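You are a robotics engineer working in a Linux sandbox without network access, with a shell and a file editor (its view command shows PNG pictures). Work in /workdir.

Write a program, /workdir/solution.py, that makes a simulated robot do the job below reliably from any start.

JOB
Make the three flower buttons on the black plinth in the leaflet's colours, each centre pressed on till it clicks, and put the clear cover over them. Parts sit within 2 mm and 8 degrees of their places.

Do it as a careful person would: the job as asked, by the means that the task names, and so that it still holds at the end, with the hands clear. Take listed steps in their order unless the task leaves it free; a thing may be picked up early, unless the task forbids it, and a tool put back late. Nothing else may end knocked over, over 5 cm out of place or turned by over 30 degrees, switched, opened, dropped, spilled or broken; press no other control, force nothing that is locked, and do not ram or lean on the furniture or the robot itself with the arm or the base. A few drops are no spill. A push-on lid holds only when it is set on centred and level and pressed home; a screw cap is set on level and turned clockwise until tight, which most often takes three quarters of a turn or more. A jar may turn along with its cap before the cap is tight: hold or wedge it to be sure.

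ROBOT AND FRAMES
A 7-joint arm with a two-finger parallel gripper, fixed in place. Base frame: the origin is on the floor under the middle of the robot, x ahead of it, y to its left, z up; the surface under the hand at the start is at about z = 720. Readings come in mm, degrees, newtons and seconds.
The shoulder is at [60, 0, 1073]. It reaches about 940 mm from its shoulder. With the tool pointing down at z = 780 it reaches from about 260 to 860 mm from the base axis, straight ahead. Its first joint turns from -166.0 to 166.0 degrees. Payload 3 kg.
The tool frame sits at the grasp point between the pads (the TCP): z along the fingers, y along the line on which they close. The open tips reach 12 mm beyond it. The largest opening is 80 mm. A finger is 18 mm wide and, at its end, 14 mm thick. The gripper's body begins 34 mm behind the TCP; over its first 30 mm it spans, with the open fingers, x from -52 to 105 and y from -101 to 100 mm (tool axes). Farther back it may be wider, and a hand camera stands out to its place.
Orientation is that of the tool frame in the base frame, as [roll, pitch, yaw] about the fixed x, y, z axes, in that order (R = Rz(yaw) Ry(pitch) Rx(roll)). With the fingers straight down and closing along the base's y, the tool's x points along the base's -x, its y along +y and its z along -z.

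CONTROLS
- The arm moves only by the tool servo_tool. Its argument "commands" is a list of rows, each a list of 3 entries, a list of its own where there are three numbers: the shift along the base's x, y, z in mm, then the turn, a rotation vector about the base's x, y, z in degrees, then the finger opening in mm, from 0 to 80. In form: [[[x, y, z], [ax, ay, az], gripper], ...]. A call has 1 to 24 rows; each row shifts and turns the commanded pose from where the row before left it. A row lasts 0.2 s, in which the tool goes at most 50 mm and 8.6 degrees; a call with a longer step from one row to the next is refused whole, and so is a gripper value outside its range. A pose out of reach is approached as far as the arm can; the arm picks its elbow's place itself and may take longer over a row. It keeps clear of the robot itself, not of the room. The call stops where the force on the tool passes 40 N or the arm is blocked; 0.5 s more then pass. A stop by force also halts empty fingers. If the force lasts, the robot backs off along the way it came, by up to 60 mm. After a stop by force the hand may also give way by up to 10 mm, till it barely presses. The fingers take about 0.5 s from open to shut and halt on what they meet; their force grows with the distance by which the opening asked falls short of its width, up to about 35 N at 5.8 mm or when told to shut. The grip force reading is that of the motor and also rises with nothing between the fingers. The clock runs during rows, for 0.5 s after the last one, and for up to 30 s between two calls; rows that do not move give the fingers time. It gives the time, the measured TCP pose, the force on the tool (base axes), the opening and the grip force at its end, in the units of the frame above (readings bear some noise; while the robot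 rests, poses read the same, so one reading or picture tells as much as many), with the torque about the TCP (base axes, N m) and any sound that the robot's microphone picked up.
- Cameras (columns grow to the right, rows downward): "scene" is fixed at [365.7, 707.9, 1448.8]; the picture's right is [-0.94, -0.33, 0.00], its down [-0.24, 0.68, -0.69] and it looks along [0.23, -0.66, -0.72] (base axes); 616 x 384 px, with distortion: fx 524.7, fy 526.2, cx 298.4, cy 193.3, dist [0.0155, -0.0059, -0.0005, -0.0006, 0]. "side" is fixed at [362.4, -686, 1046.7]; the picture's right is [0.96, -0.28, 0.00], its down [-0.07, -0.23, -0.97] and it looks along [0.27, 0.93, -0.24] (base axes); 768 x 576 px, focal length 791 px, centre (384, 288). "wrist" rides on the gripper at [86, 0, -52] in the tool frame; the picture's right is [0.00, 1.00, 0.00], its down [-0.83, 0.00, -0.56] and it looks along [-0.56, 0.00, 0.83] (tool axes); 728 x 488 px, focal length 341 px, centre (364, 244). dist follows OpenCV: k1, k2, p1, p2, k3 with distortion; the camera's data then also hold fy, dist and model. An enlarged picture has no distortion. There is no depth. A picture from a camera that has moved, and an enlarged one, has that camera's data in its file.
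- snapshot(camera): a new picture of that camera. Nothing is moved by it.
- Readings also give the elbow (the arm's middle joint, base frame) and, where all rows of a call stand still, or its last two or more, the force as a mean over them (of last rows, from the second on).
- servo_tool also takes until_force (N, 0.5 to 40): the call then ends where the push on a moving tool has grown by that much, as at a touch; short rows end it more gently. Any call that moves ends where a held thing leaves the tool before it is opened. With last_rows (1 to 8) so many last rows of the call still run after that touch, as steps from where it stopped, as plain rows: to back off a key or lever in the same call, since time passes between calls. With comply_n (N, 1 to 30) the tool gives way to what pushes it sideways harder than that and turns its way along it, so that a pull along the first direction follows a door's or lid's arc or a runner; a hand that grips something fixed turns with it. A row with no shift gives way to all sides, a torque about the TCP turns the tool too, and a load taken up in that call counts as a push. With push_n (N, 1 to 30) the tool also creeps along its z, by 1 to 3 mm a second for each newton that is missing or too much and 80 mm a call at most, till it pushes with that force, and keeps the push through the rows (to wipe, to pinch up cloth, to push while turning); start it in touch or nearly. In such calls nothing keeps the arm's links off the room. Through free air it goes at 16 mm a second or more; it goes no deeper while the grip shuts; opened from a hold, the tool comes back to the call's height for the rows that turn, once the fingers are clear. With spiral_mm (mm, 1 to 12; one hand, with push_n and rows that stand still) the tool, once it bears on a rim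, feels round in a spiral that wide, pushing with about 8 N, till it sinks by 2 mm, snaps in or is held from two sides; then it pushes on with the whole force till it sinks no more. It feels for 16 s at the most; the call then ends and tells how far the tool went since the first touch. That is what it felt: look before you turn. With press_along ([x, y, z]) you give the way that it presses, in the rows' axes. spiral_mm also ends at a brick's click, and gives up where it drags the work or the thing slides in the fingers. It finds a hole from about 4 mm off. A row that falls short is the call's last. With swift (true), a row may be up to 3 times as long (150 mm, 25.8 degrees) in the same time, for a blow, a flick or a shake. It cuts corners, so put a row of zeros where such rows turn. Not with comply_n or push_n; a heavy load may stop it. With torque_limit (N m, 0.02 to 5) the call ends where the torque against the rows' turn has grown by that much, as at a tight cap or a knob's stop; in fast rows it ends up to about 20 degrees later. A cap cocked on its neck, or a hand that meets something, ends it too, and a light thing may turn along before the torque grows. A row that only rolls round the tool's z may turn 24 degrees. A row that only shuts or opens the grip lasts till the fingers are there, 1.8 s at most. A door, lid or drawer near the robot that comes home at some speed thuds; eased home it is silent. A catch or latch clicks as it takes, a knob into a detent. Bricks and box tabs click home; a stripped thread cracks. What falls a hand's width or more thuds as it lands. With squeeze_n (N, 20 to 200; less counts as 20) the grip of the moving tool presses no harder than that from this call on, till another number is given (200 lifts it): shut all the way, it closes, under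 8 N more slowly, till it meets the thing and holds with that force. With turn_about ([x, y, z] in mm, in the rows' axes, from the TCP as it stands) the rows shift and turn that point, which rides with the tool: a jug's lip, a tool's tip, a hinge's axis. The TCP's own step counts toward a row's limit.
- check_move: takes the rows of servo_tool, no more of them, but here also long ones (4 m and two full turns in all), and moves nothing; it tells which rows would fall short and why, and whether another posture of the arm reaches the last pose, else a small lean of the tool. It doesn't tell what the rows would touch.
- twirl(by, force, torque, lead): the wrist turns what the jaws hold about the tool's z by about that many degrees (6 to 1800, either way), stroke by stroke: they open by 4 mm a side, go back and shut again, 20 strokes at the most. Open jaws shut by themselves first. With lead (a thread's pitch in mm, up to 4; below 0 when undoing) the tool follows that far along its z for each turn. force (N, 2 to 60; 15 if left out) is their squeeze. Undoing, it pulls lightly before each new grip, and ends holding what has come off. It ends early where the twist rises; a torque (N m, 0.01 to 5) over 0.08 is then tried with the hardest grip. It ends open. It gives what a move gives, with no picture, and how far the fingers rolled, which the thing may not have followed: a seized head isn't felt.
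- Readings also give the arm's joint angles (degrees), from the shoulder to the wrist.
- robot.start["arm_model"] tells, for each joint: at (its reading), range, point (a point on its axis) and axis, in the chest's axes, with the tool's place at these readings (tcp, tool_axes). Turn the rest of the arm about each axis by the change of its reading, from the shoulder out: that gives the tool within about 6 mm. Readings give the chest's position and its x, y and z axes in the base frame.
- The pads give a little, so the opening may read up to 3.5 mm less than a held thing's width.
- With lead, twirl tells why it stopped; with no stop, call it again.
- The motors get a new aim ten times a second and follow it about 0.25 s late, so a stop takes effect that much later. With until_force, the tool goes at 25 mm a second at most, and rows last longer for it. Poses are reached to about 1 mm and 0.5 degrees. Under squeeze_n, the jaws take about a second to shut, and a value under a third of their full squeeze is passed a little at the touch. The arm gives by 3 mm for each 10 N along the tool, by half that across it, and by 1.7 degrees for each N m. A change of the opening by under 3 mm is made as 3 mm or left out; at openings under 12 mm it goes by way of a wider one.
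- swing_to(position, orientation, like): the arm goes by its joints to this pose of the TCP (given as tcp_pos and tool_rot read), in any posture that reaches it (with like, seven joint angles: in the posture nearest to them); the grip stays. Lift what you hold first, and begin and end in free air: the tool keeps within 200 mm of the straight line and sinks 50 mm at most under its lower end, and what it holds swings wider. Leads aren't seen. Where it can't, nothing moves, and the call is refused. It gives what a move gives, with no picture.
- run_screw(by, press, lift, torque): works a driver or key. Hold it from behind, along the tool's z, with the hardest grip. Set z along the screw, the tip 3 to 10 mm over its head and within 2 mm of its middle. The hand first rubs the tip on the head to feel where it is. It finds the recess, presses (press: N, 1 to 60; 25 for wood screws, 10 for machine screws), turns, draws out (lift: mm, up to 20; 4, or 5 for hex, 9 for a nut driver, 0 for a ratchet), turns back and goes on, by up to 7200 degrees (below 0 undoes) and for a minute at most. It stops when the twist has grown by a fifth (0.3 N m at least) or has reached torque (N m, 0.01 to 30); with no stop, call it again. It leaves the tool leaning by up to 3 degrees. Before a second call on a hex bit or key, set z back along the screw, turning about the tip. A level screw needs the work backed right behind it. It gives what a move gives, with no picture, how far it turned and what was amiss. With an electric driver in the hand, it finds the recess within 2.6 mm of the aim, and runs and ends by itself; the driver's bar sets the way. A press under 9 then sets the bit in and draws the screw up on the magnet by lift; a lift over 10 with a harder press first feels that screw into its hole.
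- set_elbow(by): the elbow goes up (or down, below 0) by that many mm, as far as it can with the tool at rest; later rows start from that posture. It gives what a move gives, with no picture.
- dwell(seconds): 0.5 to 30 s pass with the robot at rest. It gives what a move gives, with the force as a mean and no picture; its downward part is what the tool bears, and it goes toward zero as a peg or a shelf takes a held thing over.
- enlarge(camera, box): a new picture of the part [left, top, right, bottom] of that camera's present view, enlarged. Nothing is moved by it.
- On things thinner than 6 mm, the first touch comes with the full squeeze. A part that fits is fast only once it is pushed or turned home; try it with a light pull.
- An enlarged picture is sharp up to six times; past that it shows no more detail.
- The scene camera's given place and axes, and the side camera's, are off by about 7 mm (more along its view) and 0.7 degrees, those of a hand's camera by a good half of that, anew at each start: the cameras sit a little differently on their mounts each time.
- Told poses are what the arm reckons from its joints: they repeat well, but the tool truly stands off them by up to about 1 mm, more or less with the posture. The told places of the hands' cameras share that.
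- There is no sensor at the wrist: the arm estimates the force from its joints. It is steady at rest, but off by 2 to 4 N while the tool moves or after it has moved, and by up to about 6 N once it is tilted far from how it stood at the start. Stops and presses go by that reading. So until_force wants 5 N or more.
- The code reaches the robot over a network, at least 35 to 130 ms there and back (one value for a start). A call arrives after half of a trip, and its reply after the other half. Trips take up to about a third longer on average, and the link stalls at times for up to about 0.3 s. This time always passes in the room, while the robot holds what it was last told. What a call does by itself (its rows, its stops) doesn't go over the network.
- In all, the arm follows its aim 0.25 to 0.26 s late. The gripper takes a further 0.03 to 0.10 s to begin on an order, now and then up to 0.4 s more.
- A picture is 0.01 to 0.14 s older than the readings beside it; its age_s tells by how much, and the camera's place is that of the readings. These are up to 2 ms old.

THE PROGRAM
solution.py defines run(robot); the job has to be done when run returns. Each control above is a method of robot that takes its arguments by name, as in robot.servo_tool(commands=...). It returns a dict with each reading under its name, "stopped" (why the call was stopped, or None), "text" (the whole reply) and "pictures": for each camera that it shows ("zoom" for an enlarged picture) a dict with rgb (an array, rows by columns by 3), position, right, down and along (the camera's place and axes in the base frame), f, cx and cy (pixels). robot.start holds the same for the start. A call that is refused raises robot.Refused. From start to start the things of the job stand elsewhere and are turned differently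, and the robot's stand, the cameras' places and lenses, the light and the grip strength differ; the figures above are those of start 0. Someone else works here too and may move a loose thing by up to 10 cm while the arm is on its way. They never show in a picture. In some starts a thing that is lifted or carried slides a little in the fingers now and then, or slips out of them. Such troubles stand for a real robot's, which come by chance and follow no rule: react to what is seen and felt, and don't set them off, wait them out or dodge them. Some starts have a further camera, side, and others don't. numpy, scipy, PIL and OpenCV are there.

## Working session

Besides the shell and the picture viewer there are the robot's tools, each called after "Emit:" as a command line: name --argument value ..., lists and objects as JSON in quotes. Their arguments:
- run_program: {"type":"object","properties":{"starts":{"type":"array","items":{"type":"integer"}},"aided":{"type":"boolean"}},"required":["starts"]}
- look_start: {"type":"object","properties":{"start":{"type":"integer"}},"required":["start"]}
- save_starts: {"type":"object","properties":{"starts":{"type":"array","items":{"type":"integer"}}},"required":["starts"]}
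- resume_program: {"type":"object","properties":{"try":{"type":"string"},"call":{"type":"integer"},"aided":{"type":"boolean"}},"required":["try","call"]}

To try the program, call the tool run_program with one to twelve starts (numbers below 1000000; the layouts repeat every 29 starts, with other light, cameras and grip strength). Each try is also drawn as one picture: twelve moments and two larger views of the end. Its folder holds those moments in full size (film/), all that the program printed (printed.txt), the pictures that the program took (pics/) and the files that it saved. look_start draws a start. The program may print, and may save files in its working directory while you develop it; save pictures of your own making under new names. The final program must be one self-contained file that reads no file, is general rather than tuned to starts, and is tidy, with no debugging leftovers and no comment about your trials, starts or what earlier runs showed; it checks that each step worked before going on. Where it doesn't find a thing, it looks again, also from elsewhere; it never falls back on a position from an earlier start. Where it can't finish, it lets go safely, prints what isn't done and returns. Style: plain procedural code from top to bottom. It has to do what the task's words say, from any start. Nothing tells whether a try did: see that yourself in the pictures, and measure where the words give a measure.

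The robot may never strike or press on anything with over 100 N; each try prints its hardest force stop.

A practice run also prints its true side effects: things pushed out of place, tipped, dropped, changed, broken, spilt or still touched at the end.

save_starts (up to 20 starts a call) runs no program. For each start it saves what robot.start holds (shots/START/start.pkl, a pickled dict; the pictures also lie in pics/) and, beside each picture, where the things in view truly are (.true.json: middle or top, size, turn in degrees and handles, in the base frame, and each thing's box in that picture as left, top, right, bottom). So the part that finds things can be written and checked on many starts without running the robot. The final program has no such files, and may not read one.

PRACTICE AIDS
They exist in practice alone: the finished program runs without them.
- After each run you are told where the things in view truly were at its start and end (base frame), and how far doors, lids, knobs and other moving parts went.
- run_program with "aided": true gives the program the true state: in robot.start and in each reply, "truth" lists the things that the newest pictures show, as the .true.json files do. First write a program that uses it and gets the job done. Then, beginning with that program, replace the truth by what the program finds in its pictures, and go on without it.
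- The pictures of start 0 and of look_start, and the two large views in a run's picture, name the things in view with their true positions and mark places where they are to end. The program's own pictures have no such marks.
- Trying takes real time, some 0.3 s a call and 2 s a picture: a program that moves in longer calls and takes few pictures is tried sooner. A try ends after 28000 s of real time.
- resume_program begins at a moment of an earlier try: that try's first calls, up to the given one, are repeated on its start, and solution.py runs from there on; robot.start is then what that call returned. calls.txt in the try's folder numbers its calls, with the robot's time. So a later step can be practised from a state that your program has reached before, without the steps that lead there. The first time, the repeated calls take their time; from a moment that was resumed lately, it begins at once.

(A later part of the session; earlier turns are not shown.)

```bash
cd /workdir/dev; cat p5_job.py
```

```text
# ---------------------------------------------------------------- looking closely

LEAST_AGREEMENT = {"back": 0.55, "large": 0.5, "small": 0.5, "centre": 0.3, "cover": 0.45, "seats": 0.33}
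LEAST_SHADING = {"large": 0.016, "small": 0.007}
OTHER_SIDES = (0.0, 60.0, -50.0, 120.0)


def guesses_for(kind, pose):
    """The ways in which a thing at about this pose may rest."""
    place = shift(*pose[:3, 3])
    if kind in PETALS:
        return [place @ turn(z=yaw) for yaw in range(0, 72, 6)]
    if kind == "back":
        return [place] + [place @ turn(z=way) @ turn(y=TIPPED) for way in range(0, 360, 20)]
    return [place, place @ shift(z=10.0) @ turn(x=180.0)] if kind == "centre" else [pose @ turn(z=yaw) for yaw in range(-3, 4)]


def looks_right(views, thing, pose):
    """Whether each view shows the thing's outline at about this pose, and its colour."""
    kind = thing["kind"]
    scores = [best_fit([view], kind, [pose], 1.0, ONE_VIEW)[0] for view in views]
    return min(scores, default=0.0) > LEAST_AGREEMENT[kind] and colour_of(views, kind, pose, 1.3) == thing["colour"]


def inspect(thing):
    """Look at the thing from above and fit it there: the views, or none if it is not in its place."""
    kind, pose = thing["kind"], thing["pose"]
    turned = OTHER_SIDES[misses_at(kind, pose) % len(OTHER_SIDES)]
    travel(viewpoint(pose[:3, 3], 130.0 if kind == "cover" else 85.0, 50.0, turned), 80.0)
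    views = look_at(kind, pose, 16.0)
    pose = best_fit(views, kind, guesses_for(kind, pose), 12.0 if kind == "centre" else 7.0, RESTING)[1]
    slack = (3.0, 3.0, 1.0, 8.0, 8.0, 8.0) if tilt_of(pose) > 10.0 else RESTING
    pose = fit(views, kind, pose, slack, (0.8, 0.5, 0.4))
    if not looks_right(views, thing, pose):
        return []
    thing.update(pose=pose, slack=slack)
    return views


def views_round(place, size, height, ahead):
    """Views of a square about the place, from three sides."""
    views = []
    for turned in (-60.0, 40.0, 140.0):
        travel(viewpoint(place, height, ahead, turned), 80.0)
        views += look(box_points(place - [size, size, 12.0], place + [size, size, 12.0], 1000.0), 0.0)
    return views


def face_down(views, thing, pose):
    """Whether a fallen ring shows its flat underside in place of its rounded top. Each turning over lowers the bar."""
    kind = thing["kind"]
    shading = rim_shading(views, kind, pose) if kind in PETALS else None
    return shading is not None and shading < LEAST_SHADING[kind] * 0.7 ** state["turned"].count((kind, thing["colour"]))


def search(thing):
    """Look round the thing's last place for it, however it may lie: close views of it, or none."""
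    kind, colour, place = thing["kind"], thing["colour"], np.r_[thing["pose"][:2, 3], TABLE + 22.0]
    size, heights, tried = abs(corners_of(kind)).max(), TABLE + np.arange(0.0, 50.0, 3.0) + 30.0 * (kind == "cover"), []
    known = [other["pose"] for other in state["things"] if other["kind"] == kind and other is not thing and not other["fallen"]]
    for _, rough, _ in fallen_poses(views_round(place, 90.0 + size, 170.0 + size, -25.0), kind, colour, place, 90.0, heights, 6):
        if len(tried) < 3 and all(apart(rough, other) > 12.0 for other in tried + known * (kind not in PETALS)):
            tried.append(rough)
            views = views_round(rough[:3, 3], size + 14.0, 65.0 + size, 20.0)
            for _, pose, slack in fallen_poses(views, kind, colour, rough[:3, 3], 14.0, rough[2, 3] + np.arange(-12.0, 12.1, 1.0), 2)[:1]:
                if looks_right(views, thing, pose):
                    thing.update(pose=pose @ turn(x=180.0 * face_down(views, thing, pose)), slack=slack, fallen=True)
                    return views
    return []


def locate(kind, colour):
    """Find a loose part of this kind, surveying the table anew where need be: the thing and close views of it."""
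    corners = [state["middle"] + [x, y, 0] for x in (-90, 90) for y in (-90, 90)]
    rim = [state["middle"] + 260.0 * direction(angle) for angle in range(0, 360, 40)]
    for attempt in range(4):
        thing = next((thing for thing in state["things"] if (thing["kind"], thing["colour"]) == (kind, colour)), None)
        if thing:
            views = [] if thing["fallen"] else inspect(thing)
            views = views or (search(thing) if thing["fallen"] or attempt else [])
            if views:
                return thing, views
            state["misses"].append((kind, thing["pose"]))
        survey()
    for place in corners + [place for place in rim if 330.0 < np.hypot(*place[:2]) < 930.0]:
        thing = {"kind": kind, "colour": colour, "pose": shift(*place), "fallen": True}
        views = search(thing)
        if views:
            state["things"].insert(0, thing)
            return thing, views
    return None, []


def check_plinth():
    """Make sure of the plinth's place and, by its label and the parts on it, of which way round it stands."""
    for _ in range(5):
        if state["plinth checked"]:
            return True
        pose, views = state["plinth"], []
        for side in (-1, 1):
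            spot = apply(pose, [0, side * 105.0, 0])
            travel(viewpoint(spot, 100.0, 86.0, bearing(-side * pose[:3, 1]) - bearing(spot)), 80.0)
            views += look_at("plinth", pose, 10.0)
        pose = best_fit(views, "plinth", guesses_for("plinth", pose) + guesses_for("plinth", pose @ turn(z=180.0)), 6.0, SQUARE)[1]
        sureness = label_side(views, pose) + agreement(views, "seats", pose) - agreement(views, "seats", pose @ turn(z=180.0))
        pose = pose @ turn(z=180.0 * (sureness < 0))
        if abs(sureness) > 0.04 and min((agreement([view], "seats", pose) for view in views), default=0.0) > LEAST_AGREEMENT["seats"]:
            state.update({"plinth": pose, "plinth checked": True})
        else:
            state["misses"].append(("plinth", state["plinth"]))
            survey()
    return state["plinth checked"]


def turned_from(goal, pose):
    """By how much a ring is turned against its proper pose."""
    return wrapped(bearing(pose[:3, 0]) - bearing(goal[:3, 0]), 72.0)


def seated_fit(views, kind, goal):
    """The fit of a part that lies near its proper pose, a ring turned any way: (agreement, pose)."""
    turns = range(-36, 36, 6) if kind in PETALS else [0]
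    return best_fit(views, kind, [goal @ turn(z=yaw) for yaw in turns], 5.0, (1.0, 1.0, 0.3, 3.0, 3.0, 5.0))


def see_plinth():
    """Look at the plinth, which is easily pushed, from where the hand is: its pose, or None after a new survey if it is gone."""
    views = look_at("plinth", state["plinth"], 4.0)
    rings = {seat: seated_fit(views, "large", proper_pose("large", seat)) for kind, seat in state["built"] if kind == "back"}
    state["turns"] = {seat: turned_from(state["plinth"], pose) for seat, (score, pose) in rings.items() if score > LEAST_AGREEMENT["large"]}
    guesses = [state["plinth"] @ turn(z=yaw) for yaw in (-3.0, -1.5, 0.0, 1.5, 3.0)]
    pose = best_fit(views, "plinth", guesses, 5.0, (2.0, 2.0, 0.12, 0.05, 0.05, 1.0))[1]
    if agreement(views, "seats", pose) < LEAST_AGREEMENT["seats"]:
        state["plinth checked"] = False
        survey()
        return None
    state["plinth"] = nudged(state["plinth"], difference(state["plinth"], pose) * [1, 1, 0, 0, 0, 1])
    return pose


# ---------------------------------------------------------------- picking up

# Per kind: the width between the pads, how much wider they come in, and the fingertips' level in the part's frame.
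GRIPS = {"back": (7.0, 8.0, 1.3), "large": (39.7, 10.0, -3.5), "small": (28.3, 10.0, -2.6),
         "centre": (15.0, 7.0, 1.0), "cover": (57.0, 13.0, -10.0)}
HOVER = 32.0


def lowest_tip(tool, width):
    return apply(tool, [(x, y * width / 2, TIP) for x in (-9.0, 9.0) for y in (-1, 1)])[:, 2].min()


def pitched(heading, pitch, place=(0.0, 0.0, 0.0)):
    """A tool pose that leans about the line on which the fingers close; above 0 the hand camera goes up."""
    return tool_pose(place, heading, pitch * direction(heading + 90.0))


def grasp_pose(thing, heading, pitch, aside):
    """The tool with its pads about the part's axis and its lowest fingertip at the proper level; the angles are in the part's frame."""
    kind = thing["kind"]
    width, _, level = GRIPS[kind]
    # With a leaning tool, the low centre is only reached by the pads' lower corner.
    aside += {"cover": 12.0, "centre": np.sign(pitch) * np.clip(0.14 * (abs(pitch) - 12.0), 0.0, 3.0)}.get(kind, 0.0)
    local = pitched(heading, pitch) @ shift(aside, 0, -8.0)
    if kind in PETALS:
        offset, radius = PETALS[kind]
        level -= 3.0 * np.sin(np.radians(abs(pitch)))
        local = local @ shift(y=np.sign(np.cos(np.radians(5 * bearing(local[:3, 1])))) * (offset + radius - width / 2))
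    return thing["pose"] @ shift(z=level - lowest_tip(local, width)) @ local


def clutter_cost(tool, opening, thing):
    """A cost for low parts of the hand over anything but bare table."""
    cost, weights = 0.0, (30.0, 30.0) if thing["fallen"] else (8.0, 12.0 * (thing["kind"] in ("back", "centre")))
    for points, weight in zip((BODY_POINTS, finger_points(opening)), weights):
        points = apply(tool, points)
        low = np.clip((TABLE + 36.0 - points[:, 2]) / 15.0, 0.0, 1.0) * (np.hypot(*(points - thing["pose"][:3, 3])[:, :2].T) > 18.0)
        over = low * on_map(state["clutter"], points)
        cost += weight * (0.5 * over.max() + over.sum() / (low.sum() + 1.0))
    return cost


def best_option(options, opening):
    """Of options (cost, tool pose, thing, plan) the plan that, all told, suits the hand best; None if it reaches none."""
    ranked = []
    for cost, tool, thing, plan in options:
        heading = tool_angles(tool)[0]
        blocked = sum(apart(tool, other) < 25.0 and abs(wrapped(heading - tool_angles(other)[0], 180.0)) < 20.0 for other in state["blocked"])
        ranked.append((cost + awkwardness(tool) + 8.0 * blocked, tool, thing, plan))
    least, best = np.inf, None
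    for cost, tool, thing, plan in sorted(ranked, key=lambda option: option[0]):
        if cost < least and leaflet_gap(tool) > 5.0:
            gap = clearance(tool, opening, thing["pose"])
            cost += 2.0 * max(5.0 - gap, 0.0) + 30.0 * (gap < 0.5) + clutter_cost(tool, opening, thing)
            if cost < least and (tilt_of(tool) < 32.0 or reachable(*poses_between(state["tool"], tool, 150.0, 40.0))):
                least, best = cost, plan
    return best


def plan_grasp(thing):
    """The best heading, pitch and shift aside to take the thing with, or None."""
    kind, options = thing["kind"], []
    headings = (0.0, 180.0) if kind == "cover" else np.arange(18.0, 360.0, 36.0) if kind in PETALS else np.arange(0.0, 360.0, 7.5)
    pitches = (0.0,) if kind == "cover" else np.arange(-35.0, 36.0, 5.0)
    for plan in product(headings, pitches, (0.0, -4.0, 4.0) if thing["fallen"] and kind not in PETALS else (0.0,)):
        tool = grasp_pose(thing, *plan)
        options.append((abs(plan[1]) / 3.0 + abs(plan[2]) + 15.0 * abs(tool[2, 1]), tool, thing, plan))
    return best_option(options, sum(GRIPS[kind][:2]))


def draw_nearer(thing):
    """Slide the cover toward the robot with the fingertips on its top, till the hand has room to take it."""
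    pose = thing["pose"]
    inward = -np.sign(pose[:3, 1] @ pose[:3, 3]) * unit(pose[:3, 1] * [1, 1, 0])
    distance = 8.0 + next((d for d in range(5, 80, 5) if plan_grasp({**thing, "pose": shift(*d * inward) @ pose})), 80.0)
    options = []
    for heading, sign in ((bearing(-inward), -1.0), (bearing(inward), 1.0)):
        for pitch in np.arange(0.0, 26.0, 5.0):
            tool = pitched(heading, sign * pitch)
            tool = shift(*pose[:3, 3] - [0, 0, lowest_tip(tool, 80.0)] - apply(tool, [0, 0, TIP]) * [1, 1, 0]) @ tool
            options.append((awkwardness(tool) + pitch / 5.0 + 2.0 * max(10.0 - clearance(tool, 80.0, pose), 0.0), tool))
    cost, tool = min(options, key=lambda option: option[0])
    if np.isfinite(cost) and travel(shift(z=HOVER) @ tool, 80.0):
        if agreement(look_at("cover", pose), "cover", pose) > 0.15 and move(shift(z=5.0) @ tool, step=10.0) and lower(shift(z=-5.0) @ tool, 1.0) > 1.0:
            move(shift(*distance * inward) @ state["tool"], step=3.0, push_n=8.0, press_along=[0.0, 0.0, -1.0])
            thing["pose"] = shift(*distance * inward) @ pose
        rise(HOVER)


def let_go():
    state["load"] = NO_LOAD
    set_grip(state["width"] + 7.0)


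def grasp(thing, views, aim, width):
    """Shut the fingers on the thing, in the tool pose that aim gives for it: its pose in the tool frame, or None."""
    kind, closing = thing["kind"], aim(thing)[:3, 1]
    above = shift(*HOVER * unit([0, 0, 1.0] - closing[2] * closing))
    if not travel(above @ aim(thing), width + GRIPS[kind][1]):
        state["blocked"].append(aim(thing))
        return None
    close_views = look_at(kind, thing["pose"])
    score, pose = best_fit(close_views, kind, [thing["pose"]], 2.0, np.minimum(thing["slack"], 1.0))
    if score < 0.6 * LEAST_AGREEMENT[kind]:
        return None
    thing["pose"] = fit(views[-2:] + close_views, kind, pose, thing["slack"], (0.8, 0.5, 0.4), thing["pose"])
    tool, state["width"] = aim(thing), width
    settle(above @ tool, 0.5)
    # A ring that lies flat is taken with the fingertips on what it lies on.
    if lower(tool, 5.0) > (-GRIPS[kind][2] - 0.3 if kind in PETALS else 1.5):
        state["blocked"].append(tool)
        thing["cramped"] = thing["fallen"] and kind != "cover" and thing["pose"][2, 3] < TABLE + PLINTH_TOP
        move(above @ tool, step=15.0)
        return None
    set_grip(0.0)
    if not width - 4.0 < state["opening"] < width + 3.5:
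        thing["fallen"] = True
        let_go()
        move(above @ tool, step=15.0)
        return None
    held = inverse(tool) @ thing["pose"]
    held[0:3:2, 3] = (inverse(state["tool"]) @ thing["pose"])[0:3:2, 3]
    state["load"] = apply(held, corners_of(kind))
    state["things"] = [other for other in state["things"] if other is not thing]
    return held


def pick(thing, views, floor=-np.inf):
    """Take hold of the part as it is to be set, with the fingertips over a floor: its pose in the tool frame, or None."""
    plan, width = plan_grasp(thing), GRIPS[thing["kind"]][0]

    def aim(thing):
        tool = grasp_pose(thing, *plan)
        return shift(z=max(floor - lowest_tip(tool, width), 0.0)) @ tool

    if plan is None and thing["kind"] == "cover":
        draw_nearer(thing)
    return plan and grasp(thing, views, aim, width)


def leave(thing, pose):
    """Open the hand and go up, and remember that the part lies somehow near this pose, or near where it was lost."""
    thing.update(pose=pose if holding() else shift(*state["dropped"]), fallen=True)
    state["things"].insert(0, thing)
    let_go()
    rise(HOVER, 10.0)


def set_down(thing, held, pose):
    """Put the held part down in this pose."""
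    tool = pose @ inverse(held)
< truncated lines 292-297 >
...------------------ freeing a fallen part and turning it over

# At the last pitch the hand camera keeps the part off the table. Only a ring, which has to pass the upright, is let go so.
PITCHES = (0.0, 14.0, -11.0, 28.0, -22.0, 42.0, -33.0, 53.0, -52.0)


def crowding(spot, radius):
    """A cost for anything but bare table within the radius of a spot."""
    room = min(distance_to([[*spot[:2], TABLE + 10.0]], *obstacle) for obstacle in obstacles())
    return max(radius - room, 0.0) / 5.0 + 30.0 * round_about(state["clutter"], shift(*spot), 0.0, 0.3 * radius, 0.6 * radius).mean()


def drag_clear(thing):
    """Slide a part that lies too near to other things into the open, with the shut fingertips on its top."""
    points, options = apply(thing["pose"], corners_of(thing["kind"])), []
    top = points[points[:, 2] > points[:, 2].max() - 1.5].mean(0)
    for way in direction(np.arange(0.0, 360.0, 15.0)):
        cost = sum(crowding(thing["pose"][:3, 3] + distance * way, 30.0) for distance in (10.0, 25.0, 40.0, 55.0))
        for heading, ahead in product(range(0, 360, 15), (0.0, 5.0)):
            tool = tool_pose(top + [0, 0, TIP] + ahead * way, heading)
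            options.append((cost + ahead / 2 + 0.1 * max(40.0 - spare_reach(shift(*45.0 * way) @ tool), 0.0), tool, thing, (tool, way)))
    tool, way = best_option(options, 0.0) or (None, None)
    if tool is not None and travel(shift(z=HOVER) @ tool, 0.0):
        if -4.5 < lower(shift(z=-6.0) @ tool, 3.0) - 6.0 < 2.5:
            move(shift(*45.0 * way) @ state["tool"], step=3.0, push_n=6.0, press_along=[0.0, 0.0, -1.0])
        else:
            state["blocked"].append(tool)
        rise(HOVER)


def span_of(thing, heading):
    """The part's width for fingers with this heading, and the middle between the two places where they meet it."""
    kind = thing["kind"]
    profile = CENTRE_PROFILE if kind == "centre" else DISC_PROFILE + SHANK_PROFILE + POST_PROFILE
    points = apply(thing["pose"], ring_outline(np.array([0, 0, 1000.0]), kind)[:, :3] if kind in PETALS else revolved(profile))
    across = points @ direction(heading + 90.0)
    return np.ptp(across), (points[across < across.min() + 0.2].mean(0) + points[across > across.max() - 0.2].mean(0)) / 2


def rim_grasp_pose(thing, heading, pitch):
    """The tool with its pads' lower corner across the part's rim and the fingertips just over what it lies on."""
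    (width, middle), floor = span_of(thing, heading), apply(thing["pose"], corners_of(thing["kind"]))[:, 2].min()
    inset = min(middle[2] - floor + 0.5, 6.0)
    tool = pitched(heading, pitch, middle) @ shift((9.0 - inset) * np.clip(pitch / 40.0, -1.0, 1.0), 0, inset - TIP)
    return shift(z=max(min(floor + 1.5, middle[2] - 2.0) - lowest_tip(tool, width), 0.0)) @ tool


def turn_over(thing, views):
    """Take a part that lies the wrong way up, and put it on bare table turned as far toward upright as the hand can lean."""
    kind, axis, options = thing["kind"], thing["pose"][:3, 2], []
    first = bearing(thing["pose"][:3, 0] if abs(axis[2]) > 0.96 else axis)
    for plan in product(first + np.arange(0.0, 360.0, 36.0 if kind in PETALS else 18.0), PITCHES[:-1]):
        tool = rim_grasp_pose(thing, *plan)
        upward = [(pitched(plan[0], pitch) @ inverse(tool))[2, :3] @ axis for pitch in (PITCHES if kind in PETALS else PITCHES[:-1])]
        slants = np.degrees(np.arccos(np.minimum(upward, 0.75 if kind in PETALS else 0.96)))
        options.append((slants.min() / (1.5 if kind in PETALS else 4.0), tool, thing, (plan, PITCHES[np.argmin(slants)])))
    plan, pitch = best_option(options, span_of(thing, first)[0] + GRIPS[kind][1]) or (None, None)
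    held = plan and grasp(thing, views, lambda thing: rim_grasp_pose(thing, *plan), span_of(thing, plan[0])[0])
    if held is None:
        return
    state["turned"].append((kind, thing["colour"]))
    rise(12.0, 4.0)
    options, hand = [], np.vstack([BODY_POINTS, finger_points(state["width"]), state["load"]])
    for x, y in product(np.arange(-150.0, 151.0, 50.0), repeat=2):
        spot = state["middle"] + [x, y, 0]
        crowded = crowding(spot, 70.0)
        for heading in range(0, 360, 30):
            tool = pitched(heading, pitch, spot)
            tool = shift(z=TABLE + 1.0 - apply(tool, hand)[:, 2].min()) @ tool
            cost = crowded + apart(tool, state["tool"]) / 100.0 + max(60.0 - spare_reach(tool), 0.0) / 10.0
            options.append((cost, tool, {**thing, "pose": tool @ held}, tool @ held))
    pose = best_option(options, state["width"] + 7.0)
    set_down(thing, held, thing["pose"] if pose is None else pose)


# ---------------------------------------------------------------- setting the parts

# Per kind: how far over its seat it first meets its guide, and the height over the plinth that the fingertips keep there.
ENTRY = {"back": 6.0, "large": 11.0, "small": 8.0, "centre": 5.0, "cover": 6.0}
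FLOOR = {"back": 3.5, "large": 0.7, "small": 6.7, "centre": 9.5, "cover": 0.0}
NEAR = 2.5
IN_HAND = {"back": (1.5, 0.5, 1.5, 1.0, 6.0, 1.0), "large": (1.0, 0.5, 1.5, 2.0, 5.0, 2.0), "small": (1.0, 0.5, 1.5, 2.0, 5.0, 2.0),
           "centre": (1.0, 0.3, 0.5, 0.3, 0.5, 0.3), "cover": (2.0, 0.3, 1.0, 0.2, 2.0, 0.2)}


def plan_seat(kind, held, seat):
    """Of the turns in which the part is rightly seated, the one that suits the hand best."""
    costs = {}
    for yaw in range(0, 360, {"large": 72, "small": 72, "cover": 180}.get(kind, 10)):
        goal = proper_pose(kind, seat) @ turn(z=yaw)
        tool = goal @ inverse(held)
        costs[yaw] = awkwardness(tool) + 2.0 * max(6.0 - clearance(tool, GRIPS[kind][0] + 7.0, goal), 0.0)
    return min(costs, key=costs.get)


def see_held(kind, held):
    """Look at the part in the fingers, where it may have slid or swung: its pose in the tool frame, or None if unseen."""
    views = [from_tool(view) for view in look_at(kind, state["tool"] @ held, 10.0)]
    pitch = bearing(-held[2::-2, 2]) * (kind == "back")
    guesses = [nudged(held, [0, 0, sunk, 0, angle, 0]) for sunk in ((0.0,) if kind == "centre" else (0.0, 3.0, 6.0))
               for angle in {0.0, -pitch / 2, -pitch}]
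    score, pose = best_fit(views, "bare centre" if kind == "centre" else kind, guesses, (6.0, 0.6), IN_HAND[kind])
    # The fingers hide a ring's sides, so its distance from the camera is better known from where it was taken.
    if kind in PETALS:
        pose = fit(views, kind, pose, IN_HAND[kind], (0.8, 0.5, 0.4), held)
    return pose if score > 0.33 else None


def see_seat(kind, seat):
    """Look at the plinth and at the seat's post: the part's proper pose, or None if the plinth is gone."""
    plinth = see_plinth()
    if plinth is None:
        return None
    goal = plinth @ on_plinth(kind, seat)
    if kind not in ("back", "cover"):
        post = plinth @ on_plinth("back", seat)
        score, post = best_fit(look(apply(post, [[0, 0, 8.0]]), 12.0), "post", [post], 2.0, (0.5, 0.5, 0.05, 0.1, 0.1, 0.1))
        if score > 0.45:
            goal[:2, 3] = post[:2, 3]
    return goal


def press_home(seat):
    """Push the centre down till it has clicked and bears firmly: whether it clicked."""
    for _ in range(10):
        if state["force"][2] > (13.0 if seat in state["clicked"] else 26.0) or not servo([np.array([0, 0, -1.5, 0, 0, 0])]):
            break
    return seat in state["clicked"]


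def insert(kind, goal, held, feeling):
    """Lower the part onto its seat, feeling round for it if told to: whether it went on."""
    tool = goal @ inverse(held)
    above = shift(z=ENTRY[kind] + 3.0) @ tool
    bottom = tool[2, 3] + max(goal[2, 3] - SEATED[kind] + FLOOR[kind] - lowest_tip(tool, GRIPS[kind][0]), 0.0)
    if not move(above, step=10.0):
        return False
    settle(above, 0.25)
    short = lower(at_height(tool, bottom)) if holding() else np.inf
    if short > NEAR and holding():
        short = lower(at_height(state["tool"], bottom), 1.0, 12.0)
    if short > max(NEAR, ENTRY[kind] - 3.0) and feeling and holding():
        servo([STILL] * 3, push_n=8.0, spiral_mm=3.0, press_along=[0.0, 0.0, -1.0])
        short = state["tool"][2, 3] - bottom
    return short < NEAR and holding()


def sits_right(kind, seat, goal):
    """Whether the part that was set down is seen to lie in its place, or a centre was heard to snap on and not to come off."""
    if kind == "centre":
        return seat in state["clicked"]
    score, pose = seated_fit(look_at(kind, goal, 8.0), kind, goal)
    turned = abs(turned_from(goal, pose)) if kind in PETALS else 0.0
    return score > LEAST_AGREEMENT[kind] and apart(goal, pose) < 4.0 and tilt_of(pose) < 6.0 and turned < 5.0


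def place(thing, grasped, seat):
    """Lift the part, carry it to its seat and set it there: whether it sits right."""
    kind, held, tries, unseen = thing["kind"], grasped, 0, 0
    rise(12.0, 4.0)
    for _ in range(8):
        if tries > 4 or unseen > 1 or not holding() or not check_plinth():
            break
        spin = turn(z=plan_seat(kind, held, seat))
        hover = shift(z=ENTRY[kind] + (30.0 if kind == "cover" else 20.0)) @ proper_pose(kind, seat) @ spin
        goal = see_seat(kind, seat) if holding() and travel(hover @ inverse(held)) else None
        seen = None if goal is None else see_held(kind, grasped)
        if seen is None:
            unseen += goal is not None
            continue
        held, state["load"] = seen, apply(seen, corners_of(kind))
        home = insert(kind, goal @ spin, held, tries > 1)
        if kind == "centre":
            home = (home or seat in state["clicked"]) and press_home(seat)
        if home:
            let_go()
            rise(HOVER, 10.0, 2)
            if sits_right(kind, seat, goal):
                return True
            state["things"].insert(0, {**thing, "pose": goal, "fallen": True})
            return False
        tries += 1
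        rise(ENTRY[kind] + 10.0, 4.0)
    set_down(thing, held, thing["pose"])
    return False


def on_seat(thing, seat):
    """Whether the part lies on its guide, down at its seat."""
    goal, pose = proper_pose(thing["kind"], seat), thing["pose"]
    along = abs(pose[:3, 0] @ goal[:3, 0]) if thing["kind"] == "cover" else 1.0
    return apart(goal, pose) < 5.0 and abs(pose[2, 3] - goal[2, 3]) < 3.5 and pose[2, 2] > 0.99 and along > 0.995


def finish_on_seat(thing, views, seat):
    """Turn a ring on its post the right way, or press a centre home where it sits: whether the part now sits right."""
    kind = thing["kind"]
    goal = proper_pose(kind, seat)
    if kind != "centre" and (kind not in PETALS or abs(turned_from(goal, thing["pose"])) < 4.0):
        state["things"] = [other for other in state["things"] if other is not thing]
        return True
    held = pick(thing, views, state["plinth"][2, 3] + FLOOR[kind])
    if held is None:
        return False
    pose = state["tool"] @ held
    if kind in PETALS:
        move(pose @ turn(z=-turned_from(goal, pose)) @ inverse(held))
    elif press_home(seat):
        let_go()
        rise(HOVER, 10.0)
        return True
    leave(thing, pose)
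    return False


# ---------------------------------------------------------------- the job

def begin(robot):
    """Take stock of the robot, learn how its hand camera sits and survey the table."""
    wrist, scene = (robot.start["pictures"][camera] for camera in ("wrist", "scene"))
    state.clear()
    state.update({"robot": robot, "clicked": set(), "grip": 80.0, "load": NO_LOAD, "mount": np.eye(4), "leaflet": None, "sweeps": 0,
                  "built": [], "things": [], "misses": [], "blocked": [], "turned": [], "turns": {}, "came from": {}, "plinth checked": False})
    note(robot.start)
    state["camera"] = inverse(state["tool"]) @ told_pose(wrist)
    state["lens"] = {"f": wrist["f"], "middle": np.array([wrist["cx"], wrist["cy"]]), "size": wrist["rgb"].shape[1::-1]}
    along = np.array(scene["along"])
    state["middle"] = scene["position"] + along * (TABLE - scene["position"][2]) / along[2]
    state.update({"corner": np.round(state["middle"][:2]) - MAP // 2, "plinth": shift(*state["middle"] + [0, 0, PLINTH_TOP])})
    unwind(sweep_poses()[0])
    survey(calibrate())


def add_part(kind, colour, seat):
    """Do one step of the leaflet: whether it is done."""
    for _ in range(16):
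        thing, views = locate(kind, colour) if check_plinth() else (None, [])
        if thing is None:
            return False
        state["came from"].setdefault((kind, seat), thing["pose"])
        if on_seat(thing, seat):
            if finish_on_seat(thing, views, seat):
                return True
        elif thing.pop("cramped", False):
            drag_clear(thing)
        elif kind != "cover" and thing["pose"][2, 2] < 0.5:
            turn_over(thing, views)
        else:
            held = pick(thing, views)
            if held is not None and place(thing, held, seat):
                return True
    return False


def uncover():
    """Take the cover off again and put it where it came from."""
    thing = {"kind": "cover", "colour": None, "pose": proper_pose("cover", 1), "fallen": False}
    state["built"].remove(("cover", 1))
    for _ in OTHER_SIDES:
        views = inspect(thing) or search(thing)
        held = pick(thing, views) if views else None
        if held is not None:
            rise(25.0, 4.0)
            set_down(thing, held, state["came from"]["cover", 1])
            return


def flower_right(seat):
    """Check the rings and the centre on a seat. The step of one that no longer sits right is to be done again."""
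    travel(viewpoint(proper_pose("back", seat)[:3, 3], 85.0, 50.0), 80.0)
    plinth = see_plinth()
    if plinth is None:
        return False
    for kind, colour, _ in [step for step in STEPS if step[2] == seat and step[0] not in ("back", "cover")]:
        if (kind, seat) in state["built"] and not sits_right(kind, seat, plinth @ on_plinth(kind, seat)):
            state["built"].remove((kind, seat))
            state["things"].insert(0, {"kind": kind, "colour": colour, "pose": proper_pose(kind, seat), "fallen": True})
            return False
    return True


def run(robot):
    begin(robot)
    for _ in range(len(STEPS) + 10):
        if not check_plinth():
            break
        kind, colour, seat = steps_left()[0]
        if not all(flower_right(other) for other in {"centre": [seat], "cover": range(len(SEATS))}.get(kind, [])):
            continue
        if not add_part(kind, colour, seat):
            break
        state["built"].append((kind, seat))
        if kind == "cover":
            if all(flower_right(other) for other in range(len(SEATS))) or not steps_left():
                break
            uncover()
    travel(viewpoint(520.0 * direction(bearing(state["tool"][:3, 3])), TABLE + 220.0, 0.0), 80.0)
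    for kind, colour, seat in steps_left():
        print("Not done:", "the cover" if kind == "cover" else f"button {seat + 1}: {kind}" + (f" {colour} ring" if colour else ""))
```

```bash
cd /workdir/dev; cat p4_find.py
```

```text
# ---------------------------------------------------------------- maps of the table, one pixel to the mm

MAP = 900

STABLE_TILTS = {"back": (0, TIPPED, 90, 131), "centre": (0, 90, 180)}
ANY_TILTS = {"back": (0, 20, 40, 60, 75, 108, 130, 155, 180), "centre": (0, 30, 60, 90, 120, 150, 180), "cover": (8, 16, 26)}


def finger_mask(view):
    """1 where the picture shows the room, 0 on the fingers, on the load and at its border."""
    mask = np.pad(np.ones(np.subtract(view["rgb"].shape[:2], 6), np.float32), 3)
    for low, high in screens(view, True):
        corners = apply(view["tool"], box_points(low - 2.0, high + 2.0, 100.0))
        cv2.fillConvexPoly(mask, cv2.convexHull(project(view, corners).astype(np.int32)), 0.0)
    return mask


def top_view(views, z, kind=None):
    """The views laid on a level plane and averaged: their colours or, for a kind of thing, their edges."""
    points = np.stack(np.meshgrid(np.arange(MAP), np.arange(MAP), [z]), -1)[:, :, 0] + np.r_[state["corner"], 0]
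    total, weights = 0.0, 1e-3
    for view in views:
        pixels = project(view, points).astype(np.float32)
        source = tones(view, kind) if kind else view["rgb"].astype(np.float32)
        flat, mask = (cv2.remap(image, pixels, None, cv2.INTER_LINEAR, borderMode=cv2.BORDER_REPLICATE)
                      for image in (source, finger_mask(view)))
        depth = np.maximum((points - view["pose"][:3, 3]) @ view["pose"][:3, 2], 50.0)
        weight = (mask * view["f"] ** 2 * (view["pose"][2, 3] - z) / depth ** 3).astype(np.float32)[..., None]
        total = total + weight * (edge_field(flat, 1.0, 0.012) if kind else flat)
        weights = weights + weight
    return total / weights


def on_map(image, points):
    return sample(image, np.asarray(points)[..., :2] - state["corner"])


def matched(spectrum, spots, ways):
    """For each shift of an outline (its spots and their directions): how well it agrees with a square field of edges."""
    size = len(spectrum)
    columns, rows = np.round(spots[:, :2]).astype(int).T % size
    template = np.zeros((size, size, 2), np.float32)
    np.add.at(template, (rows, columns), -doubled(ways) / len(spots))
    return fft.irfft2((spectrum * fft.rfft2(template, axes=(0, 1)).conj()).sum(2), (size, size))


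def outline_scores(field, edges, yaws):
    """For each place on the map: how well the outline agrees with the edges there at its best yaw, and that yaw."""
    spectrum = fft.rfft2(field, axes=(0, 1))
    scores, best = np.full((MAP, MAP), -1.0), np.zeros((MAP, MAP))
    for yaw in yaws:
        score = matched(spectrum, apply(turn(z=yaw), edges[:, :3]), apply(turn(z=yaw), edges[:, 3:6]))
        best[score > scores] = yaw
        scores = np.maximum(scores, score)
    return scores, best


def peaks(scores, yaws, z, spacing, count):
    """The poses at the best local maxima that lie before the leaflet and within the arm's reach."""
    rows, columns = np.nonzero(scores == cv2.dilate(scores, np.ones((2 * spacing + 1,) * 2, np.uint8)))
    places = np.c_[np.c_[columns, rows] + state["corner"], np.full(len(rows), z)]
    allowed = (leaflet_gaps(places) > 0.0) & (abs(np.hypot(*places[:, :2].T) - 630.0) < 330.0)
    allowed &= distance_transform_edt(state["colours"].sum(2) > 1.0)[rows, columns] > 20.0
    order = [index for index in np.argsort(-scores[rows, columns]) if allowed[index]][:count]
    return [shift(*places[index]) @ turn(z=yaws[rows[index], columns[index]]) for index in order]


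def colours_at(views, points):
    """The colours of these points, as rows, in the views that show most of them; the sharpest views come first."""
    ranked = sorted(views, key=lambda view: -pixels_per_mm(view, np.mean(points, 0)))
    shown = [(view, points[in_sight(view, points)]) for view in ranked]
    return [sample(view["rgb"], project(view, seen)).astype(float) for view, seen in shown if len(seen) > 0.8 * len(points)]


# ---------------------------------------------------------------- finding the things

def leaflet_plane(points):
    """The leaning plane that holds most of these points: its origin at the foot, x sideways, z out of the paper."""
    options = []
    for yaw in bearing(state["middle"]) - 90.0 + np.arange(-45.0, 45.0, 0.25):
        plane = shift(z=TABLE) @ turn(z=yaw) @ turn(x=90.0 - LEAFLET_LEAN)
        depths = np.sort(apply(inverse(plane), points)[:, 2])
        counts = np.searchsorted(depths, depths + 4.0) - np.arange(len(depths))
        first = np.argmax(counts)
        back = np.median(depths[first:first + counts[first]]) / np.cos(np.radians(LEAFLET_LEAN))
        options.append((counts[first], shift(*-back * direction(yaw + 90.0)) @ plane))
    return max(options, key=lambda option: option[0])


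def find_leaflet(views, matches):
    """The leaflet's plane and, along its foot, the distance to the nearest paper; None if too little print is seen."""
    points, misses, sound = triangulate(views, matches, state["mount"])
    points = points[sound & (abs(misses) < 2.0) & (abs(points[:, 2] - TABLE - 150.0) < 125.0)]
    count, plane = leaflet_plane(points) if len(points) else (0, None)
    if count < 30:
        return None
    local = apply(inverse(plane), points)
    printed = local[abs(local[:, 2]) < 15.0, 0]
    sideways = np.arange(-1000.0, 1001.0)
    grid = apply(plane, np.stack(np.meshgrid(sideways, np.arange(8.0, 100.0, 8.0), [0.0]), -1).reshape(-1, 3))
    votes, seen = 0.0, 0.5
    for view in views:
        pixels, visible = project(view, grid), in_sight(view, grid)
        upward = unit(project(view, grid + plane[:3, 1]) - pixels)
        votes = votes - visible * (sample(edge_field(tones(view, "leaflet"), 1.5, 0.03), pixels) * doubled(upward)).sum(1)
        seen = seen + visible
    upright = (votes / seen).reshape(-1, len(sideways)).mean(0)
    held = (abs(sideways[:, None] - printed) < LEAFLET_HALF).sum(1)
    middle = sideways[np.argmax((np.roll(upright, LEAFLET_HALF) + np.roll(upright, -LEAFLET_HALF)) * (held > 0.9 * held.max()))]
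    # Another sheet may stand in the same row, so only a strip without print on each side counts as free.
    beyond = abs(sideways - middle) - LEAFLET_HALF
    others = np.r_[printed[abs(printed - middle) > LEAFLET_HALF + 60.0], np.inf]
    bare = (beyond > 0.0) & (beyond < 130.0) & (abs(sideways[:, None] - others).min(1) > 30.0)
    return {"pose": plane, "sideways": sideways, "bare": distance_transform_edt(bare)}


def brightness(colours):
    return np.log(np.sum(colours, -1) + 30.0)


def tint(colours):
    """Red against green and green against blue, as shares of the whole and measured from the table's."""
    return -np.diff(colours, axis=-1) / (np.sum(colours, -1, keepdims=True) + 30.0) - state["table tint"]


def band_mean(image, inner, outer):
    radius = np.hypot(*np.mgrid[-outer:outer + 1, -outer:outer + 1])
    band = np.float32((radius >= inner) & (radius <= outer))
    return cv2.filter2D(image, -1, band / band.sum())


def band_spread(image, inner, outer):
    return np.sqrt(np.maximum(band_mean(image ** 2, inner, outer) - band_mean(image, inner, outer) ** 2, 0.0))


def round_about(image, pose, *radii):
    """A map's values on circles about a place."""
    return on_map(image, apply(pose, np.vstack([circle(radius, 0.0, 24)[:, :3] for radius in radii])))


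def colourfulness(pose, *radii):
    return np.median(np.linalg.norm(tint(round_about(state["colours"], pose, *radii)), axis=1))


def roundness(field, radius):
    """For each place on the map, how well a circle near it agrees with the edges."""
    return cv2.dilate(outline_scores(field, circle(radius, 0.0, 60), [0.0])[0].astype(np.float32), np.ones((7, 7), np.uint8))


def find_backs(field):
    """Ivory discs that are brighter than the table round them: (score, pose), the best first."""
    light, hue = brightness(state["colours"]), np.linalg.norm(tint(state["colours"]) - IVORY, axis=2).astype(np.float32)
    rounds = roundness(field, DISC_RADIUS)
    scores = band_mean(light, 4, 10) - band_mean(light, 13, 16) - 4.0 * np.maximum(band_mean(hue, 0, 10) - 0.04, 0.0)
    found = []
    for pose in peaks(scores * rounds, np.zeros_like(scores), TABLE + BACK_FOOT, 9, 40):
        disc, outside = round_about(state["colours"], pose, 7.0, 9.0), round_about(light, pose, 16.0)
        score = min(np.percentile(brightness(disc), 30) - np.percentile(outside, 60), 0.3) * on_map(rounds, pose[:3, 3])
        if np.linalg.norm(np.median(tint(disc), 0) - IVORY) < 0.06 and colourfulness(pose, 18.0) < 0.035:
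            found.append((float(score), pose))
    return sorted((pair for pair in found if pair[0] > 0.04), key=lambda pair: -pair[0])


def find_centres(field, backs):
    """Small colourless spots full of reflections on the calm table: (score, pose), the best first."""
    light, hue = brightness(state["colours"]), np.linalg.norm(tint(state["colours"]), axis=2).astype(np.float32)
    for back in backs:
        cv2.circle(light, np.int32(back[:2, 3] - state["corner"]).tolist(), 14, float(np.median(round_about(light, back, 19.0))), -1)
    rounds = roundness(field, CENTRE_PROFILE[0][0] + 0.3)
    gleam = cv2.dilate(light, np.ones((7, 7), np.uint8)) - band_mean(light, 11, 16)
    scores = band_mean(np.minimum(band_spread(light, 0, 8), gleam) - 2.0 * band_mean(hue, 0, 8), 0, 4) * band_mean(rounds, 0, 4)
    found = []
    for pose in peaks(scores, np.zeros_like(scores), TABLE, 7, 80):
        inside, outside = round_about(light, pose, 2.0, 4.0, 6.0), round_about(light, pose, 13.0, 16.0)
        level = np.median(outside)
        score = min(inside.std(), inside.max() - level) - np.percentile(abs(outside - level), 65)
        if colourfulness(pose, 3.0, 6.0) < 0.07 and colourfulness(pose, 14.0) < 0.035:
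            found.append((float(score * on_map(rounds, pose[:3, 3])), pose))
    return sorted((pair for pair in found if pair[0] > 0.03), key=lambda pair: -pair[0])


def colour_of(views, kind, pose, inset=3.0):
    """A ring's colour, by the spots with the least glare that far within its rim. The other parts have none, unlike a wooden peg."""
    spots = circle(3.0, 5.0, 8)[:, :3]
    if kind in PETALS:
        offset, radius = PETALS[kind]
        petals = np.repeat(np.arange(5) * 72.0, 5)
        spots = offset * direction(petals) + (radius - inset) * direction(petals + np.tile(np.linspace(-45, 45, 5), 5)) + [0, 0, 1.0]
    seen = colours_at(views, apply(pose, spots))
    if not seen or kind in ("back", "cover"):
        return None
    if kind == "centre":
        return "wooden" if np.linalg.norm(tint(np.median(np.vstack(seen[:3]), 0))) > 0.09 else None
    hues = tint(np.vstack(seen[:3]))
    hue = np.median(hues[np.argsort(np.linalg.norm(hues, axis=1))[len(hues) // 2:]], 0)
    if np.linalg.norm(hue) < 0.07:
        return "white"
    return min(HUES[kind], key=lambda name: abs(wrapped(bearing(hue) - HUES[kind][name])))


def find_rings(views, field, kind):
    scores, yaws = outline_scores(field, ring_outline(np.array([0, 0, 1000.0]), kind), np.arange(0, 72, 6))
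    poses = [fit(views, kind, pose, RESTING, (2.0, 1.5)) for pose in peaks(scores, yaws, TABLE + RING_ON_PEG, 12, 10)]
    return sorted(((agreement(views, kind, pose), pose) for pose in poses), key=lambda pair: -pair[0])


def label_side(views, pose):
    """Above 0 where the golden label is on the base's -y side, below 0 where it is on the other."""
    golden = []
    for side in (-1, 1):
        spots = apply(pose, line((-30, side * BASE[1], -16.5), (30, side * BASE[1], -16.5), 3.0)[:, :3])
        facing = [view for view in views if side * unit(view["pose"][:3, 3] - spots.mean(0)) @ pose[:3, 1] > 0.2]
        golden.append(max([np.median(tint(colours).sum(1)) - 0.11 for colours in colours_at(facing, spots)], default=0.0))
    return golden[0] - golden[1]


def find_plinths(views, field):
    scores, yaws = outline_scores(field, seats_outline(np.array([0, 0, 1000.0])), np.arange(0, 360, 1.5))
    poses = [fit(views, "plinth", pose, SQUARE, (2.0, 1.5)) for pose in peaks(scores, yaws, TABLE + PLINTH_TOP, 20, 8)]
    return sorted(((agreement(views, "plinth", pose), pose) for pose in poses), key=lambda pair: -pair[0])


def find_covers(field):
    scores, yaws = outline_scores(field, rectangle(COVER[0] - 1.0, COVER[1] - 1.0, 0.0, 1.0), np.arange(0, 180, 1.5))
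    poses = peaks(scores, yaws, TABLE + COVER[2], 12, 15)
    return [(float(on_map(scores.astype(np.float32), pose[:3, 3])), pose) for pose in poses if apart(pose, state["plinth"]) > 50.0]


def ways_to_lie(kind, tilts):
    """The orientations with these tilts that a fallen part is tried in."""
    spins = range(0, 180, 3) if kind == "cover" else range(0, 72, 9) if kind in PETALS else [0]
    step = 90 if kind == "cover" else 12 if len(tilts) == 1 else 24
    return [turn(z=spin) @ turn(*tilt * direction(way)) for tilt in tilts for way in range(0, 360, step if tilt % 180 else 360) for spin in spins]


def scan(views, kind, place, span, heights, tilts):
    """The poses, the best first, in which the part's outline meets edges in all the views, within the span of a place."""
    cell = (span + abs(corners_of(kind)).max() + 4.0) / 128
    steps = (np.arange(256) - 128) * cell
    plane = np.stack(np.meshgrid(steps, steps, [0.0]), -1)[:, :, 0] + place
    steps = steps[abs(steps) <= span]
    volume = np.stack(np.meshgrid(steps + place[0], steps + place[1], heights), -1)

    def flattened(view, points):
        eye = view["pose"][:3, 3]
        return (eye + (points - eye) * (place[2] - eye[2]) / (points[..., 2:] - eye[2]) - place)[..., :2] / cell

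    fields = [edges_of(sample(tones(view, kind), project(view, plane)), kind, 1.2, 1.0 / cell) * in_sight(view, plane)[..., None] for view in views]
    spectra = [fft.rfft2(field, axes=(0, 1)) for field in fields]
    spots = [np.float32(flattened(view, volume) + 128) for view in views]
    ways, scores, best = ways_to_lie(kind, tilts), np.full(volume.shape[:3], -1.0, np.float32), np.zeros(volume.shape[:3], int)
    for number, way in enumerate(ways):
        pose, score = shift(*place) @ way, 0.0
        for view, spectrum, spot in zip(views, spectra, spots):
            edges = outline(kind, apply(inverse(pose), view["pose"][:3, 3]))
            here, on = (flattened(view, apply(pose, edges[:, :3] + by * edges[:, 3:6])) for by in (0.0, 0.1))
            score = score + sample(matched(spectrum, here, unit(on - here)), spot)
        best[score > scores] = number
        scores = np.maximum(scores, score)
    top = scores.max(2)
    rows, columns = np.nonzero(top == cv2.dilate(top, np.ones((11, 11), np.uint8)))
    found = [(row, column, np.argmax(scores[row, column])) for row, column in zip(rows, columns)]
    return [shift(*volume[index]) @ ways[best[index]] for index in sorted(found, key=lambda index: -scores[index])]


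def is_seated(kind, pose):
    """Whether a back or a centre in this pose would fill the room of one that is already seated."""
    middles = [apply(other, corners_of(kind)).mean(0) for other in [pose] + [proper_pose(*part) for part in state["built"] if part[0] == kind]]
    return kind not in PETALS and any(np.linalg.norm(middle - middles[0]) < 11.0 for middle in middles[1:])


def fallen_poses(views, kind, colour, place, span, heights, count):
    """How the part may lie there, on a level top or leaning on something: (score, pose, slack), the best first."""
    reaches, found = (2.0, 1.5, 1.0, 0.7) if span > 30.0 else (1.5, 1.0, 0.7, 0.5), []
    for tilts in [[tilt] for tilt in STABLE_TILTS.get(kind, [0])] + [ANY_TILTS.get(kind, (0, 18, 33, 50, 70, 90))]:
        poses = scan(views, kind, place, span, heights, tilts)[:40]
        for pose in [pose for pose in poses if colour_of(views, kind, pose) == colour and not is_seated(kind, pose)][:count]:
            stable = len(tilts) == 1
            pose = fit(views, kind, pose, LEVEL if stable else LEANING, reaches)
            over = apply(pose, corners_of(kind))[:, 2].min() - TABLE
            if stable and over < 2.5:
                pose = fit(views, kind, shift(z=-over) @ pose, RESTING, reaches)
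            if (stable or over > -3.0) and not is_seated(kind, pose):
                found.append((agreement(views, kind, pose) + 0.06 * stable, pose, RESTING if stable else LEANING))
    return sorted(found, key=lambda option: -option[0])


# ---------------------------------------------------------------- the survey of the table

# Poses to look from: bearing against the table's middle, distance, height and heading against the bearing.
SWEEPS = (((-22, 470, 990, 0), (0, 470, 990, 0), (24, 470, 990, 0), (20, 690, 960, 0), (0, 690, 960, 0), (-20, 690, 960, 0)),
          ((-28, 500, 960, 20), (-5, 430, 960, -10), (28, 500, 960, -20), (26, 710, 930, -15), (9, 720, 930, 10),
           (-8, 720, 930, -10), (-26, 710, 930, 15)))


def sweep_poses():
    stops = [(bearing(state["middle"]) + turned, *rest) for turned, *rest in SWEEPS[state["sweeps"] % len(SWEEPS)]]
    return [tool_pose(radius * direction(angle) + [0, 0, z], angle + heading) for angle, radius, z, heading in stops]


def sweep():
    """Pictures of the whole table, each with the tool's reading; every other sweep takes them from elsewhere."""
    views = []
    for pose in sweep_poses():
        while leaflet_gap(pose) < 20.0:
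            pose = shift(*-10.0 * direction(bearing(pose[:3, 3]))) @ pose
        travel(pose, 80.0)
        views.append({**hand_view(state["robot"].snapshot(camera="wrist")["pictures"]["wrist"]), "read": state["tool"]})
    state["sweeps"] += 1
    return views


def calibrate():
    """Learn from a sweep, or from two if need be, how the camera sits and where the leaflet stands: the views."""
    views = []
    for _ in SWEEPS:
        views += sweep()
        offsets = [difference(state["camera"], inverse(view["read"]) @ view["told"]) for view in views]
        state["camera"] = nudged(state["camera"], np.mean(offsets, 0))
        matches = matched_rays(views)
        state["mount"], score = solve_mount(views, matches)
        for view in views:
            view.update(tool=view["told"] @ inverse(state["camera"]), pose=view["told"] @ state["mount"])
        state["leaflet"] = find_leaflet(views, matches)
        if score > 0.6 and state["leaflet"] is not None:
            break
    return views


def map_table(views):
    """Map the table's colours, and how much each place looks like something other than bare table."""
    state["colours"], state["table tint"] = top_view(views, TABLE + 7.0), 0.0
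    state["table tint"] = np.median(tint(state["colours"][250:-250, 250:-250]).reshape(-1, 2), 0)
    light = brightness(state["colours"])
    lighter = light - cv2.medianBlur(np.uint8(36.0 * light), 121) / 36.0
    odd = np.maximum(np.linalg.norm(tint(state["colours"]), axis=2) / 0.1, lighter / 0.5)
    state["clutter"] = cv2.GaussianBlur(np.float32(np.clip(1.5 * odd - 0.5, 0.0, 1.0)), (0, 0), 2.5)


def misses_at(kind, pose):
    """How often a thing of this kind was looked for there in vain."""
    return sum(kind == other and apart(pose, place) < 10.0 for other, place in state["misses"])


def likeliest(kind, found):
    """The poses of the finds, best first, without the parts already seated."""
    seated = [proper_pose(*part) for part in state["built"]] if kind != "plinth" else []
    ranked = sorted(found, key=lambda pair: -pair[0] * 0.6 ** misses_at(kind, pair[1]))
    return [pose for _, pose in ranked if all(apart(pose, part) > 22.0 for part in seated)]


def survey(views=None):
    """Look over the whole table for the plinth and for the parts that are still to be used."""
    views = views or sweep()
    map_table(views)
    plinths = likeliest("plinth", find_plinths(views, top_view(views, TABLE + PLINTH_TOP + SEATED["back"] * bool(state["built"]), "plinth")))
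    if plinths and not (state["plinth checked"] and agreement(views, "seats", state["plinth"]) > 0.5):
        state.update({"plinth": plinths[0], "plinth checked": False})
    wanted = [step[:2] for step in steps_left()[holding():]]
    field = top_view(views, TABLE + RING_ON_PEG, "large")
    found = {("back", None): likeliest("back", find_backs(top_view(views, TABLE + BACK_FOOT, "back")))[:wanted.count(("back", None))],
             ("cover", None): likeliest("cover", find_covers(top_view(views, TABLE + COVER[2], "cover")))}
    found["centre", None] = likeliest("centre", find_centres(top_view(views, TABLE + 5.0, "centre"), found["back", None]))
    for kind in {kind for kind, _ in wanted} & set(PETALS):
        for pose in likeliest(kind, find_rings(views, field, kind)):
            found.setdefault((kind, colour_of(views, kind, pose)), []).append(pose)
    state["things"] = [{"kind": kind, "colour": colour, "pose": found[kind, colour].pop(0), "fallen": False}
                       for kind, colour in wanted if found.get((kind, colour))]
```

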